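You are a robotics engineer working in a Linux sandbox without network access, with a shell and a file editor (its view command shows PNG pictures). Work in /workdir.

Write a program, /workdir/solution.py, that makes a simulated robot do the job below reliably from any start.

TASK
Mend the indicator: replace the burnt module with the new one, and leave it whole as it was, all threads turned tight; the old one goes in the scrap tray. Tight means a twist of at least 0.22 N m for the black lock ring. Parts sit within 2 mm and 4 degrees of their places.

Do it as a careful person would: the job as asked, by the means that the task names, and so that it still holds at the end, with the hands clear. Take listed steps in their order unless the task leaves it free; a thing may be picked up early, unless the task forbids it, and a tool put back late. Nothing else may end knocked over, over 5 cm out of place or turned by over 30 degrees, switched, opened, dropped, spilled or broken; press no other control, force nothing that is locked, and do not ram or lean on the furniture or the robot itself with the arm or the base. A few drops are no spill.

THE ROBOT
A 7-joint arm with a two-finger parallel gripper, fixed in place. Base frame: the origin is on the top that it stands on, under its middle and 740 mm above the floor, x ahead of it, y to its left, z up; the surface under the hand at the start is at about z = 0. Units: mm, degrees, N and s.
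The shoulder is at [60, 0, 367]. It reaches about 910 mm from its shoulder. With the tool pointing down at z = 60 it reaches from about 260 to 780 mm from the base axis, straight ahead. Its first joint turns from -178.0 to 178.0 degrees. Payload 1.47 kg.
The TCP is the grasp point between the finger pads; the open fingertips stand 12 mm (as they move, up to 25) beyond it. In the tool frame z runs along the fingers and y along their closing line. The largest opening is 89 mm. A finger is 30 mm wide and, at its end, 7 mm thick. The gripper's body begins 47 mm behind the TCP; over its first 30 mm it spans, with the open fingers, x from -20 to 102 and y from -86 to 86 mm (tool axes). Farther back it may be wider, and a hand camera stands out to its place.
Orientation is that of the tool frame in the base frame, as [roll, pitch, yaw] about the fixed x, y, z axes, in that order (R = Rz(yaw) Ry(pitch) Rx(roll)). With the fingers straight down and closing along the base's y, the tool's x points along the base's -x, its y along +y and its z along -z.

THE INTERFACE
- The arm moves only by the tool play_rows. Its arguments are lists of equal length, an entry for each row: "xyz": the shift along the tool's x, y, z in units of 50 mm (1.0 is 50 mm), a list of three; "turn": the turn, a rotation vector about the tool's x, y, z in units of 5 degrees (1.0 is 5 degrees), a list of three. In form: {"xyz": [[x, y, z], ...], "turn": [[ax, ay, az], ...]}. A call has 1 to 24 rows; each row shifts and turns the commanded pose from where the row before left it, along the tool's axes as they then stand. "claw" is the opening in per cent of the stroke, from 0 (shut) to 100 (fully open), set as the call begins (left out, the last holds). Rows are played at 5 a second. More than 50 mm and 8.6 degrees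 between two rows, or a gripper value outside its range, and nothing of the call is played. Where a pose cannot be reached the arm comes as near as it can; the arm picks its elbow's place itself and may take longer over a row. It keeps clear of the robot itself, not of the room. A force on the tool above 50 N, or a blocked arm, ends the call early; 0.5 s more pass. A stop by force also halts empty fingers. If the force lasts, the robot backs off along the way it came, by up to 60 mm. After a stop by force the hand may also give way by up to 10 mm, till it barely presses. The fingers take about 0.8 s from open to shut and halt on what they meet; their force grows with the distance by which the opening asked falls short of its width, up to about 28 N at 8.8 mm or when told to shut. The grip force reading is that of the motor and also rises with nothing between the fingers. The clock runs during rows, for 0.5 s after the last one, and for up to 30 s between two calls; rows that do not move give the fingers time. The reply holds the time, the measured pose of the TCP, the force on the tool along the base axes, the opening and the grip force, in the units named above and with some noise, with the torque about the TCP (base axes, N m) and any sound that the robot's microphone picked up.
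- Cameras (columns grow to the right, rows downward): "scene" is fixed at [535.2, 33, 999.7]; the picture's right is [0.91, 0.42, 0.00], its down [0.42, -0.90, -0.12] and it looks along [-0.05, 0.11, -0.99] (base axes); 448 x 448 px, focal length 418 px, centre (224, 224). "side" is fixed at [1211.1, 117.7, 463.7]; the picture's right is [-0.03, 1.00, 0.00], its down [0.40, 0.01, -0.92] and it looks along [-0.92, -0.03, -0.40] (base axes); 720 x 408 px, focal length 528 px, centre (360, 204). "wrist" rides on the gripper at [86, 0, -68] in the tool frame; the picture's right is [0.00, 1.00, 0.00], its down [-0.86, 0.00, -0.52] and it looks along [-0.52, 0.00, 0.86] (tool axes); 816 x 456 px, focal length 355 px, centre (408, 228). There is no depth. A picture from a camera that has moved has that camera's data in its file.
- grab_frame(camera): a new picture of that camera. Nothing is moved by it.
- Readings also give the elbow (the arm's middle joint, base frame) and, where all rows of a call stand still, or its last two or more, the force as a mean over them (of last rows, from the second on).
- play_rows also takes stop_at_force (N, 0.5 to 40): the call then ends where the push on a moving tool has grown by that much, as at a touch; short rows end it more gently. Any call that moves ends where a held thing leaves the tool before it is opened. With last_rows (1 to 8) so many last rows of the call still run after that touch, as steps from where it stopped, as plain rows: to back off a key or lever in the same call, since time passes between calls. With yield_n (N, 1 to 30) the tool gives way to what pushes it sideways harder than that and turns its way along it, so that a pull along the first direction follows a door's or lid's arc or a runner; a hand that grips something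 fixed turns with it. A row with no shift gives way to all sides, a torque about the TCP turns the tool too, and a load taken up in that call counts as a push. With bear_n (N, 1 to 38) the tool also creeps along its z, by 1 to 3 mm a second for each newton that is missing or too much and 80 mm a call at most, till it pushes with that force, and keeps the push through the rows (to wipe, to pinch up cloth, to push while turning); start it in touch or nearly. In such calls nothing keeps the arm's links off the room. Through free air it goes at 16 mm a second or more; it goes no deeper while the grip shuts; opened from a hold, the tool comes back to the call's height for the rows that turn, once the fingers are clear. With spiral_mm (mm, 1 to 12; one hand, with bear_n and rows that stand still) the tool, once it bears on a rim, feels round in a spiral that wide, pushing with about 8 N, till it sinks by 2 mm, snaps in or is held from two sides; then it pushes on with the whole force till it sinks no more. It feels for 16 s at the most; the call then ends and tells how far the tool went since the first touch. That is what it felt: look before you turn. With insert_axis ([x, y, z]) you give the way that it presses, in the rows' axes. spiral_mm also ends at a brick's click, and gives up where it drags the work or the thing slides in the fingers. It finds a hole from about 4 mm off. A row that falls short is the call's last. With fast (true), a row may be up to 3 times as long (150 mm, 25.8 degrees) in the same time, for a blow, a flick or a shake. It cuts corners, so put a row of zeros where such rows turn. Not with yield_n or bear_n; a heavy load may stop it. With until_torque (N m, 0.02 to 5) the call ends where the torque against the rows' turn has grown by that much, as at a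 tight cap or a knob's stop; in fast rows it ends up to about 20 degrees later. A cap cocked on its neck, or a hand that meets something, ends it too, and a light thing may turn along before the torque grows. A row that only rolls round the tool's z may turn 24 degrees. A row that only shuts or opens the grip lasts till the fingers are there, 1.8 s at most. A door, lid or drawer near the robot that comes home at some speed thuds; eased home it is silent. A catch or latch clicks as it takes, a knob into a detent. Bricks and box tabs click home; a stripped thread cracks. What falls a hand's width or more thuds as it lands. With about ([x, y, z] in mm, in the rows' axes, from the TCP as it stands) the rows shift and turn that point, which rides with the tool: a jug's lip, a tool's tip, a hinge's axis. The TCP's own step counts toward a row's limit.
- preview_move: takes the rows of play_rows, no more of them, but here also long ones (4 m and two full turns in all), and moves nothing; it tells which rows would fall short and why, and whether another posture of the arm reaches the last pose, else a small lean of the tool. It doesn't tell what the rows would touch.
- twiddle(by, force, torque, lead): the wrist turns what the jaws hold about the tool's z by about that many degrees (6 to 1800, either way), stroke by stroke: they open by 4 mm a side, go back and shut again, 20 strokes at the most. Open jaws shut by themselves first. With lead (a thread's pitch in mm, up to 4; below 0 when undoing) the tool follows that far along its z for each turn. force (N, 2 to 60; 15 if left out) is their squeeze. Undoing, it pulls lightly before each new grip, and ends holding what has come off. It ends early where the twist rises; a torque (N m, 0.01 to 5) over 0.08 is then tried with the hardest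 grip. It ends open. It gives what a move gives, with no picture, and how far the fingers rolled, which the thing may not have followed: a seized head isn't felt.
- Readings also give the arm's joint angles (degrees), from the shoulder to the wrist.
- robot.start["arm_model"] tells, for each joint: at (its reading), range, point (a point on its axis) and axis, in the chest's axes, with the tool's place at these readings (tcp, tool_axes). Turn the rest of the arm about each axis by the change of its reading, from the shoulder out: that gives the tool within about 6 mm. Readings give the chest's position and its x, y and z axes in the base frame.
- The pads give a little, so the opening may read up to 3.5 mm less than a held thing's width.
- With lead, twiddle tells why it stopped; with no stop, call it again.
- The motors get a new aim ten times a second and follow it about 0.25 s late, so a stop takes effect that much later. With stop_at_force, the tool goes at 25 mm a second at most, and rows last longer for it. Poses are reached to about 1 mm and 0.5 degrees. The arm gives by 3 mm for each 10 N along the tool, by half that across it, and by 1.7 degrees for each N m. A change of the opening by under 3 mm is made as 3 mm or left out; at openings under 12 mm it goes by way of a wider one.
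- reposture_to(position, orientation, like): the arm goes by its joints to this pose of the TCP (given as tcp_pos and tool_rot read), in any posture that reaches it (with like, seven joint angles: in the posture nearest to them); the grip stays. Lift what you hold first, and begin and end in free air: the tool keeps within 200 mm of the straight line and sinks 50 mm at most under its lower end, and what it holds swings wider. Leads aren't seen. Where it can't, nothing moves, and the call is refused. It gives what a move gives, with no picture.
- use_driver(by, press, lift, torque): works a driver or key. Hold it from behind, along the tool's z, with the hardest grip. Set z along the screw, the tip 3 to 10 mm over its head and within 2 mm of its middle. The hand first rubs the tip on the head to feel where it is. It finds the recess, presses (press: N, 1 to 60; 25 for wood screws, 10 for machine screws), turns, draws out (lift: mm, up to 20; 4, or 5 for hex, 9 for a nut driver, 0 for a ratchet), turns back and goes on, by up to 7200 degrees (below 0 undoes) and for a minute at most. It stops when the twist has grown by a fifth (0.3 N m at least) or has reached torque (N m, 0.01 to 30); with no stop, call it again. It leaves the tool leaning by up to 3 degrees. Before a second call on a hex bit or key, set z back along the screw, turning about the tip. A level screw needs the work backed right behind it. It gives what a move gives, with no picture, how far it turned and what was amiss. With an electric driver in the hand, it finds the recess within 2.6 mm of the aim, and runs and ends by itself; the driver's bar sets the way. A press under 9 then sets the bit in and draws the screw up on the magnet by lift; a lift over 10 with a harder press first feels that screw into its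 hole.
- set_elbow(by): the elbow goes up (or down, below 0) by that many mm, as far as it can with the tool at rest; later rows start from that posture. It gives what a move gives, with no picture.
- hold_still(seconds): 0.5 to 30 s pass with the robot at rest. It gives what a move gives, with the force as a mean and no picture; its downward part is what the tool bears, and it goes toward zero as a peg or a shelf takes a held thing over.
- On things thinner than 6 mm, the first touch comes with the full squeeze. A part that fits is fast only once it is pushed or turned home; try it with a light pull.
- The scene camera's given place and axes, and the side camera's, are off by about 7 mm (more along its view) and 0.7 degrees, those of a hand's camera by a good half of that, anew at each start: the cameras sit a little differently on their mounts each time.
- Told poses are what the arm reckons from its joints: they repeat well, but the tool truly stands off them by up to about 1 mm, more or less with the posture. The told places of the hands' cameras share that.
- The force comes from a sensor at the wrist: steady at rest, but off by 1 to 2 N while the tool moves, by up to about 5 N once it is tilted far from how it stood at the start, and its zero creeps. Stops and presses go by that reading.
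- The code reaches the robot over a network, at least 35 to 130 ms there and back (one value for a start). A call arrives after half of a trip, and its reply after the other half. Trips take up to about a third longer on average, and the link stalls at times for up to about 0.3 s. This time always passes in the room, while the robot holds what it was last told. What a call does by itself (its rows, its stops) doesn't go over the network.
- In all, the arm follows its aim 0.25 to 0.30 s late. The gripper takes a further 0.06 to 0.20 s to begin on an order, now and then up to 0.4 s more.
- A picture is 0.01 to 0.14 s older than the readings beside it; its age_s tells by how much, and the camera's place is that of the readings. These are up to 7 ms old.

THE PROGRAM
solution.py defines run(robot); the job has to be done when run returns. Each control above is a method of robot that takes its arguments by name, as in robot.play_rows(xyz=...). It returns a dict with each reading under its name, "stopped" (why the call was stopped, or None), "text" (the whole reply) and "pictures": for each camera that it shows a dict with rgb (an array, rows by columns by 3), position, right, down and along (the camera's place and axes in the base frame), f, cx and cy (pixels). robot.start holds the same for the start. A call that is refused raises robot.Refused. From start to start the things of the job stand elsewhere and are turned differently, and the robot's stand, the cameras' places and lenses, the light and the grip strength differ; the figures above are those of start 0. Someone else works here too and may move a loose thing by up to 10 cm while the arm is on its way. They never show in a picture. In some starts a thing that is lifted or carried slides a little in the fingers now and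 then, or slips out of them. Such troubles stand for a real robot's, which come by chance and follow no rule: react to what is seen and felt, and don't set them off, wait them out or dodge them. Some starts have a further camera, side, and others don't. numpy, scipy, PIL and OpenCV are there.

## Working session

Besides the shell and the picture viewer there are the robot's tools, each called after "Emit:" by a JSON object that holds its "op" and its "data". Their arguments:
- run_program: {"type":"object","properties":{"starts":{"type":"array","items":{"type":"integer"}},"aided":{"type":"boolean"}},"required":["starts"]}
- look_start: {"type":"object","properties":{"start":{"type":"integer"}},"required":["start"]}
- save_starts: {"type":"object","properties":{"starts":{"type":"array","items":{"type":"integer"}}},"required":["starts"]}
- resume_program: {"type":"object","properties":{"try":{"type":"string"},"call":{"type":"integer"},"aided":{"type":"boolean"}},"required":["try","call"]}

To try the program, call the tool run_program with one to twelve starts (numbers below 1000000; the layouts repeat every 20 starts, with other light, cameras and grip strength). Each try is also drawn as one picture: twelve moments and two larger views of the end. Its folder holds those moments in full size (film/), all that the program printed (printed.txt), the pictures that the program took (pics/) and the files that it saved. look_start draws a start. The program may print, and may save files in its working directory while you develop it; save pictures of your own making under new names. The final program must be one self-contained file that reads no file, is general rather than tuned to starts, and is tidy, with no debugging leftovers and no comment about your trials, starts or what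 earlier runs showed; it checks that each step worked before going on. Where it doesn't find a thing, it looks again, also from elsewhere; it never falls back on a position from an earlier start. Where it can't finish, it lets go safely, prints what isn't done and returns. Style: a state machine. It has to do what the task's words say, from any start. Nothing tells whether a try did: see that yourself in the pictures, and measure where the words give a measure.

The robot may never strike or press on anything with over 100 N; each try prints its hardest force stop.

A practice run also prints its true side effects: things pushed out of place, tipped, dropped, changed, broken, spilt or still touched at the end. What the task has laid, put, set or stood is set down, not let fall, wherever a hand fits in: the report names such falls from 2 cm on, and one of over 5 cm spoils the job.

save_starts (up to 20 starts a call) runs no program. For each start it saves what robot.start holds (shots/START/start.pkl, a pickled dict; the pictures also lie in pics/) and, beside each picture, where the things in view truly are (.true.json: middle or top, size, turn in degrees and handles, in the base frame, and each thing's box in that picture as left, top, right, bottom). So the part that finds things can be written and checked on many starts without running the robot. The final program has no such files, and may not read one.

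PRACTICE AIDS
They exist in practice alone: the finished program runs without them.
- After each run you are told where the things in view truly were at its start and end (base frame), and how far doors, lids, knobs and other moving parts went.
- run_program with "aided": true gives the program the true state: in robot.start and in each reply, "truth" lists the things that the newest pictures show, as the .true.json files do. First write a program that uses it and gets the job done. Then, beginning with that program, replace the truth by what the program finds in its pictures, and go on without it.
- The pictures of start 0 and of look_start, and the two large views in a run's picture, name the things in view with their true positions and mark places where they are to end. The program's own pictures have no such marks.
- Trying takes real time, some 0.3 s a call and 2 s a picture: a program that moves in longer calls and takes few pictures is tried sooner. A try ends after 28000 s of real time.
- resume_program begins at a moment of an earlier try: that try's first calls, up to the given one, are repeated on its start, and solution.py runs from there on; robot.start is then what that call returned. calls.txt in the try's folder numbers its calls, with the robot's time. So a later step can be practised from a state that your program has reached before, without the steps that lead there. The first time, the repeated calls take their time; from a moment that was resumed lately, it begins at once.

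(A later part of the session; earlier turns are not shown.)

```bash
cd /workdir && ls -la . src dev runs && cat src/a_arm.py
```

```text
.:
total 52
drwxr-xr-x  9 agent agent 4096 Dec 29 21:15 .
drwxr-xr-x 22 root  root  4096 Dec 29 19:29 ..
drwxr-xr-x  2 agent agent 4096 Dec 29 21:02 dev
drwxr-xr-x  3 agent agent 4096 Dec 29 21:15 old
drwxr-xr-x  2 agent agent 4096 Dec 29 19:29 pics
drwxr-xr-x 21 agent agent 4096 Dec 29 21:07 runs
drwxr-xr-x 22 agent agent 4096 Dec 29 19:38 shots
-rw-r--r--  1 agent agent 7767 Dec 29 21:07 solution.py
drwxr-xr-x  2 agent agent 4096 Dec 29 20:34 src
drwxr-xr-x  3 agent agent 4096 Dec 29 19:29 start0
-rw-r--r--  1 agent agent  486 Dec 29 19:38 summ.py

dev:
total 56
drwxr-xr-x 2 agent agent 4096 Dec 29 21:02 .
drwxr-xr-x 9 agent agent 4096 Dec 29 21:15 ..
-rw-r--r-- 1 agent agent 4705 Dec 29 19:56 base.py
-rw-r--r-- 1 agent agent 2064 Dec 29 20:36 exp_common.py
-rw-r--r-- 1 agent agent  587 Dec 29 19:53 geo.py
-rw-r--r-- 1 agent agent  888 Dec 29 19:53 kin.py
-rw-r--r-- 1 agent agent 2474 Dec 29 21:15 lib.py
-rw-r--r-- 1 agent agent  739 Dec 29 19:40 mont.py
-rw-r--r-- 1 agent agent  830 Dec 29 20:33 t1.py
-rw-r--r-- 1 agent agent 2316 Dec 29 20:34 t2.py
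-rw-r--r-- 1 agent agent  839 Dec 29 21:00 t3.py
-rw-r--r-- 1 agent agent 2311 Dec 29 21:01 t4.py
-rw-r--r-- 1 agent agent 3130 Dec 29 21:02 t5.py

runs:
total 84
drwxr-xr-x 21 agent agent 4096 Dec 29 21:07 .
drwxr-xr-x  9 agent agent 4096 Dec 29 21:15 ..
drwxr-xr-x  4 agent agent 4096 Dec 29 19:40 002_start9
drwxr-xr-x  4 agent agent 4096 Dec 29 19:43 003_start0
drwxr-xr-x  4 agent agent 4096 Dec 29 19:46 004_start0
drwxr-xr-x  4 agent agent 4096 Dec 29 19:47 005_start0
drwxr-xr-x  4 agent agent 4096 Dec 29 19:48 006_start0
drwxr-xr-x  4 agent agent 4096 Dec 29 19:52 007_start0
drwxr-xr-x  4 agent agent 4096 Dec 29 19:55 008_start0
drwxr-xr-x  4 agent agent 4096 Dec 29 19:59 009_start10
drwxr-xr-x  4 agent agent 4096 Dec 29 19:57 009_start4
drwxr-xr-x  4 agent agent 4096 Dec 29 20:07 010_start10
drwxr-xr-x  4 agent agent 4096 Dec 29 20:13 011_start10
drwxr-xr-x  4 agent agent 4096 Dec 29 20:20 012_start10
drwxr-xr-x  4 agent agent 4096 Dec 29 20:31 013_start10
drwxr-xr-x  4 agent agent 4096 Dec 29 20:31 013_start23
drwxr-xr-x  4 agent agent 4096 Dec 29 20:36 014_start30
drwxr-xr-x  4 agent agent 4096 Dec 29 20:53 015_start30
drwxr-xr-x  4 agent agent 4096 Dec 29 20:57 016_start30
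drwxr-xr-x  4 agent agent 4096 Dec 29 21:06 017_start30
drwxr-xr-x  4 agent agent 4096 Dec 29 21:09 018_start30

src:
total 36
drwxr-xr-x 2 agent agent 4096 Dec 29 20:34 .
drwxr-xr-x 9 agent agent 4096 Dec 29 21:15 ..
-rw-r--r-- 1 agent agent 8145 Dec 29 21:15 a_arm.py
-rw-r--r-- 1 agent agent 9400 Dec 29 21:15 b_view.py
-rw-r--r-- 1 agent agent 7533 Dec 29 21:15 c_shape.py
"""Replaces the burnt module of an indicator lamp.

The hand camera is calibrated on the indicator's plate. Every part is then found by laying its
outline on the pictures, and a state machine strips the lamp and builds it up again.
"""
from functools import cached_property
from itertools import product

import cv2
import numpy as np
from numpy.lib.stride_tricks import sliding_window_view
from scipy import ndimage
from scipy.spatial.transform import Rotation

UP = np.array([0.0, 0.0, 1.0])
SHOULDER = np.array([60.0, 0.0, 367.0])
FLANGE = 247.0
STROKE = 89.0
HIGH = 340.0


class Trouble(Exception):
    """A step did not work; the state machine may try it again."""


class Dropped(Trouble):
    """The held part has left the fingers."""


# ---------------------------------------------------------------- geometry

def wrap(angle):
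    return (angle + 180.0) % 360.0 - 180.0


def at(xy, z):
    """Places at the level z."""
    xy = np.asarray(xy, float)[..., :2]
    return np.concatenate([xy, np.broadcast_to(z, xy.shape[:-1])[..., None]], axis=-1)


def apart(first, second):
    """Distance across the table."""
    return np.linalg.norm(np.asarray(first)[..., :2] - np.asarray(second)[..., :2], axis=-1)


def direction(heading, lean=90.0):
    """The unit vector that leans from the vertical towards heading."""
    heading, lean = np.radians([heading, lean])
    return np.array([np.sin(lean) * np.cos(heading), np.sin(lean) * np.sin(heading), np.cos(lean)])


def bearing(vector):
    return float(np.degrees(np.arctan2(vector[1], vector[0])))


def tilt(axis):
    return float(np.degrees(np.arccos(np.clip(axis[2], -1.0, 1.0))))


def radial(pos):
    return bearing(pos[:2] - SHOULDER[:2])


def turned(rotvec):
    return Rotation.from_rotvec(rotvec, degrees=True).as_matrix()


def frame(axis):
    """Some axes whose z is axis."""
    side = np.cross([0.0, 1.0, 0.0] if abs(axis[1]) < 0.9 else [1.0, 0.0, 0.0], axis)
    side /= np.linalg.norm(side)
    return np.stack([side, np.cross(axis, side), axis], axis=1)


# ---------------------------------------------------------------- the arm

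def attitude(heading, pitch=0.0):
    """Tool axes with a level closing line; the camera lies towards heading, and pitch raises it."""
    return Rotation.from_euler('ZYX', [heading, -pitch, 180.0], degrees=True).as_matrix()


def fingertip(width):
    """How far the fingertips stand beyond the TCP at an opening."""
    return float(np.interp(width, [22, 32, 40, 48, 58, 70, 89], [25.6, 25.2, 24.6, 23.5, 21.8, 19.0, 12.5]))


def finger_boxes(width, tip, grow=0.0):
    """Boxes (low, high) in the tool frame that hold the fingers."""
    boxes = []
    for half, thick, near, far in ((15.0, 7.5, 0.0, 15.0), (16.0, 13.0, 15.0, 39.0), (18.0, 36.0, 39.0, 73.0)):
        for side in (-1.0, 1.0):
            inner, outer = side * width / 2, side * (width / 2 + thick + grow)
            boxes.append((np.array([-half - grow, min(inner, outer), tip - far]),
                          np.array([half + grow, max(inner, outer), tip - near + grow])))
    return boxes


def box_points(boxes, spacing):
    """Points on the lower face and the two x faces of each box."""
    points = []
    for low, high in boxes:
        x, y, z = (np.linspace(a, b, int((b - a) / spacing) + 2) for a, b in zip(low, high))
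        points += product(x, y, z[-1:])
        points += product(x[[0, -1]], y, z[:-1:2])
    return np.array(points)


BODY = box_points([((-20.0, -86.0, -77.0), (102.0, 86.0, -47.0)), ((-55.0, -60.0, -260.0), (115.0, 60.0, -77.0))], 16.0)


class Arm:
    """Moves in base coordinates, reckoned from the measured pose."""

    def __init__(self, robot):
        self.robot = robot
        self.held_width = None
        self.read(robot.start)

    def read(self, reply):
        self.pos = np.array(reply['tcp_pos'], float)
        self.rot = Rotation.from_euler('xyz', reply['tool_rot'], degrees=True).as_matrix()
        self.pitch, self.heading = -reply['tool_rot'][1], reply['tool_rot'][2]
        self.width = reply['grip_width']
        self.twist = reply['wrist_torque'][2]
        self.joints = np.array(reply['joint angles'], float)
        stop = reply.get('stopped') or ''
        if self.held_width is not None and ('left the tool' in stop or self.width < 0.3 * self.held_width):
            self.held_width = None
            raise Dropped('it slipped out of the fingers')
        return stop

    def play(self, xyz, turn, **options):
        """Plays up to 24 rows; tells whether a stop that was asked for ended them."""
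        stop = self.read(self.robot.play_rows(xyz=xyz, turn=turn, **options))
        if stop and 'asked' not in stop:
            raise Trouble(stop)
        return bool(stop)

    def route(self, pos, heading, pitch, step=30.0):
        """Poses on the straight way; the wrist never rolls through its dead zone."""
        swing = (wrap(radial(pos) - radial(self.pos)) + wrap(heading - radial(pos))
                 - wrap(self.heading - radial(self.pos)))
        count = int(np.ceil(max(1.0, np.linalg.norm(pos - self.pos) / step, np.hypot(swing, pitch - self.pitch) / 7.5)))
        return [(self.pos + s * (pos - self.pos), self.heading + s * swing, self.pitch + s * (pitch - self.pitch))
                for s in np.arange(1, count + 1) / count]

    def move(self, pos, heading, pitch=0.0, step=30.0, **options):
        poses = self.route(pos, heading, pitch, step)
        for first in range(0, len(poses), 23):
            here, rot, xyz, turn = self.pos, self.rot, [], []
            for there, *angles in poses[first:first + 23]:
                goal = attitude(*angles)
                xyz.append((rot.T @ (there - here) / 50.0).tolist())
                turn.append((Rotation.from_matrix(rot.T @ goal).as_rotvec(degrees=True) / 5.0).tolist())
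                here, rot = there, goal
            if self.play(xyz + [[0, 0, 0]], turn + [[0, 0, 0]], **options):
                return True
        return False

    def settle(self, pos, heading, pitch=0.0):
        """Corrects the pose until it reads as near to pos as the arm's steps allow."""
        for within in (0.35, 0.4, 0.45, 0.55, 0.65, 0.8, 1.0, 2.0):
            if apart(self.pos, pos) < within and abs(self.pos[2] - pos[2]) < 0.6 + within \
                    and max(abs(wrap(self.heading - heading)), abs(self.pitch - pitch)) < 0.6 + within:
                return
            self.move(pos, heading, pitch, step=15.0)
        raise Trouble('the arm does not reach its aim')

    def feel(self, shift, force, step):
        """Goes straight by shift until the tool is pushed back with force; tells whether it was."""
        count = int(np.ceil(np.linalg.norm(shift) / step))
        row = (self.rot.T @ shift / max(count, 1) / 50.0).tolist()
        chunks = [min(24, count - first) for first in range(0, count, 24)]
        return any(self.play([row] * rows, [[0, 0, 0]] * rows, stop_at_force=force) for rows in chunks)

    def screw(self, angle, lead, step, **options):
        """Rolls about the tool's z, clockwise from above, and advances by lead for each turn."""
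        count = int(np.ceil(abs(angle) / step))
        part = angle / count
        return self.play([[0, 0, lead * part / 360.0 / 50.0]] * count, [[0, 0, part / 5.0]] * count, **options)

    def open(self, width):
        self.held_width = None
        self.play([[0, 0, 0]], [[0, 0, 0]], claw=min(100.0, 100.0 * width / STROKE))

    def shut(self):
        self.play([[0, 0, 0]], [[0, 0, 0]], claw=0.0)

    def rest(self):
        self.read(self.robot.hold_still(seconds=0.5))

    def unfold(self, xy):
        """Goes high above xy, into the posture with the elbow up and the wrist in the middle of its range."""
        self.move(at(self.pos, max(HIGH, self.pos[2])), self.heading, self.pitch)
        heading = radial(xy)
        try:
            self.read(self.robot.reposture_to(position=at(xy, HIGH).tolist(), orientation=[180.0, 0.0, heading],
                                              like=[heading, 0.0, 0.0, 120.0, 0.0, 60.0, 0.0]))
        except self.robot.Refused:
            self.move(at(xy, HIGH), heading)
```

```bash
cd /workdir && cat src/b_view.py src/c_shape.py
```

```text
# ---------------------------------------------------------------- pictures

def crosses_box(eye, points, low, high):
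    """Which lines of sight from eye to points pass through a box."""
    way = points - eye
    way = np.where(np.abs(way) < 1e-9, 1e-9, way)
    first, second = (low - eye) / way, (high - eye) / way
    enter, leave = np.minimum(first, second).max(axis=-1), np.maximum(first, second).min(axis=-1)
    return (enter < leave) & (enter < 1.0) & (leave > 0.0)


def firmness(slope):
    """Between 0 for the picture's grain and 1 for a clear edge."""
    return np.clip((slope - 0.12) / 0.45, 0.0, 1.0)


class View:
    """One picture with its camera; hand is the pose and opening of the gripper that carries the camera."""

    def __init__(self, picture, eye=None, hand=None):
        self.rgb = np.asarray(picture['rgb'], np.float32)
        self.tone = cv2.GaussianBlur(np.sqrt(self.rgb + 12.0), (0, 0), 0.7)
        self.f, self.middle = picture['f'], np.array([picture['cx'], picture['cy']]) - 0.5
        self.told_eye = np.array(picture['position'] if eye is None else eye, float)
        self.told_axes = np.array([picture[name] for name in ('right', 'down', 'along')], float)
        self.hand = hand
        self.remount(np.zeros(6))

    def remount(self, mount):
        """Corrects the camera by a shift and a turn in its own axes."""
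        self.eye = self.told_eye + mount[:3] @ self.told_axes
        self.axes = turned(mount[3:]) @ self.told_axes

    def project(self, points):
        local = (points - self.eye) @ self.axes.T
        return self.middle + self.f * local[..., :2] / np.maximum(local[..., 2:], 1e-3)

    def cast(self, pixels, z):
        """Where the rays through pixels meet the level z."""
        rays = (pixels - self.middle) / self.f @ self.axes[:2] + self.axes[2]
        return self.eye + rays * (z - self.eye[2]) / np.minimum(rays[..., 2:], -1e-3)

    def scale(self, point):
        """Pixels for each mm at a point."""
        return self.f / max((point - self.eye) @ self.axes[2], 40.0)

    def sample(self, image, pixels):
        """The image's values at rows of pixels; zero outside it."""
        return cv2.remap(image, np.clip(pixels, -9.0, 9000.0).astype(np.float32), None, cv2.INTER_LINEAR)

    def sees(self, points):
        """Which points lie in the picture and are not behind a finger."""
        pixels = self.project(points)
        seen = np.all((pixels > 4.0) & (pixels < np.array(self.rgb.shape[1::-1]) - 5.0), axis=-1)
        if self.hand is not None:
            pos, rot, width = self.hand
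            eye, local = (self.eye - pos) @ rot, (points - pos) @ rot
            for low, high in finger_boxes(width - 0.6, fingertip(width), 1.8):
                seen &= ~crosses_box(eye, local, low, high)
        return seen

    @cached_property
    def colours(self):
        hue, vivid, bright = cv2.split(cv2.cvtColor(cv2.GaussianBlur(self.rgb, (0, 0), 0.8) / 255.0, cv2.COLOR_RGB2HSV))
        mat = (hue > 145) & (hue < 203) & (vivid > 0.2) & (bright > 0.08)
        usual = np.median(bright[mat]) if mat.any() else 0.35
        masks = {'mat': mat,
                 'amber': (hue > 16) & (hue < 37) & (vivid > 0.5) & (bright > 0.28),
                 'yellow': (hue > 38) & (hue < 58) & (vivid > 0.42) & (bright > 0.15),
                 'red': ((hue < 12) | (hue > 345)) & (vivid > 0.42) & (bright > 0.15),
                 'pale': (vivid < 0.27) & (bright > 0.85 * usual),
                 'dark': ~mat & (vivid < 0.55) & (bright < 1.15 * usual)}
        return {name: mask.astype(np.float32) for name, mask in masks.items()}

    @cached_property
    def field(self):
        """Edges as vectors at twice their normal's angle, so that clutter cancels along a line."""
        dx, dy = (cv2.Sobel(self.tone, -1, *order) / 8.0 for order in ((1, 0), (0, 1)))
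        xx, yy, xy = (cv2.GaussianBlur(part.sum(axis=2), (0, 0), 0.6) for part in (dx * dx, dy * dy, dx * dy))
        return np.stack([xx - yy, 2.0 * xy], axis=2) * (firmness(np.sqrt(xx + yy)) / (xx + yy + 1e-9))[..., None]

    def normals(self, points, tangents):
        pixels = self.project(points)
        along = self.project(points + 0.1 * tangents) - pixels
        return pixels, along[:, ::-1] * [1.0, -1.0] / (np.linalg.norm(along, axis=1, keepdims=True) + 1e-9)

    def scan(self, points, tangents, reach):
        """Slides model lines over the picture; gives the share of them on edges at best, and that shift."""
        seen = self.sees(points)
        if seen.sum() < max(10, 0.4 * len(points)):
            return 0.0, np.zeros(2)
        pixels, normals = self.normals(points[seen], tangents[seen])
        cells, reach = np.round(pixels).astype(int), int(reach)
        low, high = cells.min(axis=0), cells.max(axis=0)
        patch = cv2.warpAffine(self.field, np.float32([[1, 0, reach - low[0]], [0, 1, reach - low[1]]]),
                               tuple((high - low + 2 * reach + 1).tolist()), flags=cv2.INTER_NEAREST)
        windows = sliding_window_view(patch, (2 * reach + 1,) * 2, axis=(0, 1))[tuple((cells - low).T[::-1])]
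        wanted = np.stack([normals[:, 0] ** 2 - normals[:, 1] ** 2, 2.0 * normals.prod(axis=1)], axis=1)
        scores = np.tensordot(wanted.astype(np.float32), windows, 2) / max(len(cells), 0.75 * len(points))
        row, column = np.unravel_index(scores.argmax(), scores.shape)
        return float(scores[row, column]), np.array([column - reach, row - reach], float)

    def edges(self, points, tangents, reach):
        """For points of model lines: the nearest edge across each, its normal and its firmness."""
        pixels, normals = self.normals(points, tangents)
        steps = np.arange(-np.ceil(2 * reach) - 2, np.ceil(2 * reach) + 3) / 2.0
        line, along = pixels[:, None] + steps[:, None] * normals[:, None], normals[:, None, ::-1] * [-1.0, 1.0]
        colour = sum(self.sample(self.tone, line + s * along) for s in (-1.2, 0.0, 1.2)) / 3.0
        slope = np.linalg.norm(colour[:, 2:] - colour[:, :-2], axis=2)
        before, peak, after = slope[:, :-2], slope[:, 1:-1], slope[:, 2:]
        merit = (peak >= before) * (peak > after) * np.sqrt(np.minimum(peak, 2.5)) * np.exp(-(steps[2:-2] / reach) ** 2)
        pick = np.arange(len(points)), merit.argmax(axis=1)
        bend = np.minimum(before[pick] - 2 * peak[pick] + after[pick], -1e-6)
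        offsets = steps[2:-2][pick[1]] + 0.25 * np.clip((before[pick] - after[pick]) / bend, -1, 1)
        return pixels + offsets[:, None] * normals, normals, firmness(peak[pick]) * (merit[pick] > 0)

    def cover(self, points):
        """A mask of all that lies within the outline of points."""
        mask = np.zeros(self.rgb.shape[:2], np.uint8)
        hull = cv2.convexHull(np.round(np.clip(self.project(points), -3000, 3000)).astype(np.int32))
        return cv2.fillConvexPoly(mask, hull, 1) > 0


class Eyes:
    """Takes pictures. The hand camera's place is reckoned from the TCP and corrected by mount."""

    def __init__(self, arm):
        self.arm, self.mount = arm, np.zeros(6)
        self.lever = None

    def look(self):
        arm = self.arm
        arm.rest()
        picture = arm.robot.grab_frame(camera='wrist')['pictures']['wrist']
        axes = np.array([picture[name] for name in ('right', 'down', 'along')], float)
        if self.lever is None:
            self.lever = axes @ (picture['position'] - arm.pos)
        view = View(picture, arm.pos + self.lever @ axes, (arm.pos, arm.rot, arm.width))
        view.remount(self.mount)
        return view

    def overview(self):
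        return View(self.arm.robot.grab_frame(camera='scene')['pictures']['scene'])


def align(views, lines, place, spread, reaches, start=None):
    """Fits parameters so that model lines lie on the edges of the views.

    lines(values, view) gives points and tangents in the model's own frame, and place(values, view, points)
    puts such points into the base frame. spread tells how far each parameter may stray from start."""
    spread = np.array(spread, float)
    values = start = np.zeros(len(spread)) if start is None else start
    for reach in reaches:
        matches = []
        for view in views:
            points, tangents = lines(values, view)
            world = place(values, view, points)
            tangents, seen = place(values, view, points + tangents) - world, view.sees(world)
            if seen.sum() >= 8:
                matches.append((view, points[seen], *view.edges(world[seen], tangents[seen], reach)))
        if not matches:
            break

        def misses(trial):
            return np.concatenate([((view.project(place(trial, view, points)) - found) * normals).sum(axis=1)
                                   for view, points, found, normals, _ in matches])

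        trust = np.concatenate([match[4] for match in matches])
        miss = misses(values)
        slope = np.stack([(misses(values + 0.01 * unit) - miss) / 0.01 for unit in np.eye(len(values))], axis=1)
        step = np.zeros(len(values))
        for _ in range(4):
            weight = trust / (1.0 + ((miss + slope @ step) / (0.3 * reach)) ** 2) ** 2
            step = -np.linalg.solve(slope.T @ (weight[:, None] * slope) + np.diag(spread ** -2),
                                    slope.T @ (weight * miss) + (values - start) / spread ** 2)
        values = values + step
    return values


# ---------------------------------------------------------------- the parts

class Shape:
    """A round body, given by its cross-section: (radius, height) corners, anticlockwise from its foot.

    Its own frame has the origin halfway up its axis. marks are circles drawn on its ends."""

    def __init__(self, section, marks=()):
        self.corners = np.array(section, float)
        self.radius, self.height = self.corners.max(axis=0)
        self.corners[:, 1] -= self.height / 2
        self.marks = [(r, z - self.height / 2) for r, z in marks]
        sides = np.roll(self.corners, -1, axis=0) - self.corners
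        self.normals = sides[:, ::-1] * [1.0, -1.0] / np.linalg.norm(sides, axis=1, keepdims=True)
        self.solid = np.zeros((int(self.height * 8) + 17, int(self.radius * 8) + 9), np.uint8)
        cv2.fillPoly(self.solid, [np.round((self.corners + [0, self.height / 2 + 1]) * 8).astype(np.int32)], 1)
        self.hull = np.array([r * direction(angle) + z * UP for r, z in self.corners for angle in range(0, 360, 20)])

    def depth(self, axis):
        """How far the body reaches below its middle."""
        return -float((self.hull @ frame(axis)[2]).min())

    def contains(self, points):
        column = np.minimum(np.hypot(points[..., 0], points[..., 1]) * 8 + 0.5, self.solid.shape[1] - 1)
        row = np.clip((points[..., 2] + self.height / 2 + 1) * 8 + 0.5, 0, self.solid.shape[0] - 1)
        return self.solid[row.astype(int), column.astype(int)] > 0

    def hides(self, eye, points):
        """Which points the body hides from eye."""
        way = eye - points
        way /= np.linalg.norm(way, axis=1, keepdims=True)
        size = np.hypot(self.radius, self.height / 2)
        depth = np.maximum(np.linspace(-size, size, 48) - (points * way).sum(axis=1, keepdims=True), 0.0)
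        return self.contains(points[:, None] + depth[..., None] * way[:, None]).any(axis=1)

    def lines(self, eye, spacing=1.3):
        """The outline, rims and marks that show from eye, as points and tangents."""
        away, facing = np.hypot(eye[0], eye[1]) + 1e-6, np.arctan2(eye[1], eye[0])
        found = []

        def add(r, z, angle, normal, tangent=None):
            r, z, angle = np.broadcast_arrays(r, z, angle + facing)
            out = np.stack([np.cos(angle), np.sin(angle), 0 * angle], axis=1)
            points = r[:, None] * out + z[:, None] * UP
            way = out[:, [1, 0, 2]] * [-1.0, 1.0, 0.0] if tangent is None else tangent[0] * out + tangent[1] * UP
            found.append((points, way, points + 0.35 * (normal[0] * out + normal[1] * UP)))

        def circle(r):
            return np.linspace(-np.pi, np.pi, int(2 * np.pi * r / spacing), endpoint=False)

        for k, (r, z) in enumerate(self.corners):
            before, after = self.normals[k - 1], self.normals[k]
            if r > 0 and before[0] * after[1] > before[1] * after[0]:
                angle = circle(r)
                lit = [n[0] * (away * np.cos(angle) - r) + n[1] * (eye[2] - z) > 0 for n in (before, after)]
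                add(r, z, angle[lit[0] | lit[1] if before @ after < 0.82 else lit[0] ^ lit[1]], before + after)
            cosine = (r - after[1] * (eye[2] - z) / after[0]) / away if after[0] > 0.01 else 1.0
            if abs(cosine) < 1:
                side = self.corners[(k + 1) % len(self.corners)] - (r, z)
                count = max(1, int(np.linalg.norm(side) * away / np.linalg.norm(eye) / spacing))
                s = (np.arange(count) + 0.5) / count
                for angle in (np.arccos(cosine), -np.arccos(cosine)):
                    add(r + s * side[0], z + s * side[1], angle, after, side / np.linalg.norm(side))
        for r, z in self.marks:
            if (eye[2] - z) * z > 0:
                add(r, z, circle(r), (0.0, 2.0 * np.sign(z)))
        points, tangents, lifted = (np.concatenate(column) for column in zip(*found))
        seen = ~self.hides(eye, lifted)
        return points[seen], tangents[seen]


def arc(r, z, radius, steps):
    """Corners of a rounded upper edge about (r, z)."""
    return [(r + radius * np.cos(angle), z + radius * np.sin(angle)) for angle in np.linspace(0, np.pi / 2, steps)]


class Part:
    """A part of the lamp, and where it was last known to be.

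    width is what the jaws read on it, seat the height of its foot in the lamp, hold how far above its
    foot the fingertips take it, and colour a mask with the least share of the part that it covers."""

    def __init__(self, name, shape, width, seat, hold, colour):
        self.name, self.shape, self.width, self.seat, self.hold, self.colour = name, shape, width, seat, hold, colour
        self.centre, self.axis = None, UP

    def stand(self, xy, foot):
        self.centre, self.axis = at(xy, foot + self.shape.height / 2), UP

    def hull(self, centre, axis):
        return centre + self.shape.hull @ frame(axis).T

    def lines(self, view, centre, axis, spacing=1.3):
        rot = frame(axis)
        points, tangents = self.shape.lines((view.eye - centre) @ rot, spacing)
        return centre + points @ rot.T, tangents @ rot.T

    def scan(self, view, centre, axis, reach):
        """The best match within reach of centre, at the same height: its score and its place."""
        scale = view.scale(centre)
        score, shift = view.scan(*self.lines(view, centre, axis, max(1.3, 3.0 / scale)), reach * scale)
        return score, view.cast(view.project(centre) + shift, centre[2])

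    def fit(self, views, centre, axis, spread, reaches=(6, 4, 3, 2.5, 2, 1.5, 1.5), axes=np.eye(3)):
        """Refines a pose; spread limits its shift along and its turn about each of axes."""
        rest = frame(axis)

        def pose(values):
            return centre + axes @ values[:3], turned(axes @ values[3:]) @ rest

        def lines(values, view):
            middle, rot = pose(values)
            return self.shape.lines((view.eye - middle) @ rot)

        def place(values, view, points):
            middle, rot = pose(values)
            return middle + points @ rot.T

        middle, rot = pose(align(views, lines, place, spread, reaches))
        return middle, rot[:, 2]

    def likeness(self, view, centre, axis):
        """How well the picture shows the part in this pose, from 0 to 1."""
        score = view.scan(*self.lines(view, centre, axis), 0)[0]
        if score <= 0.0:
            return 0.0
        name, least = self.colour
        return score * min(1.0, view.colours[name][view.cover(self.hull(centre, axis))].mean() / least)


def lamp_parts():
    module = Shape([(0, 0), (11, 0), (11, 13.4), (0, 13.4)], [(5.3, 13.4)])
    reflector = Shape([(14.3, 0), (17.7, 0), (17.7, 18), (15.1, 18), (15.1, 24), (14, 24), (7.2, 15.4), (14.3, 15)])
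    diffuser = Shape([(15.6, 0), (17.8, 0), (17.8, 12.5), (15.1, 15.7), (0, 15.7), (0, 7), (15.6, 7)])
    dome = Shape([(19, 0), (24.5, 0), *arc(23.5, 2.3, 1.0, 4), (21.1, 3.3), *arc(11.1, 33, 10.0, 8),
                  (0, 43), (0, 41), (12, 41), (19, 33)])
    ring = Shape([(25.1, 0), (28.7, 0), (28.7, 16), (21.7, 16), (21.7, 12), (25.1, 12)])
    return (Part('new module', module, 22.0, 44.0, 6.0, ('pale', 0.15)),
            Part('burnt module', module, 22.0, 44.0, 6.0, ('dark', 0.5)),
            Part('reflector', reflector, 35.3, 44.0, 6.0, ('pale', 0.1)),
            Part('diffuser', diffuser, 35.7, 62.0, 3.0, ('pale', 0.5)),
            Part('dome', dome, 42.0, 44.0, 14.0, ('amber', 0.4)),
            Part('lock ring', ring, 57.6, 35.0, 2.0, ('dark', 0.25)))
```

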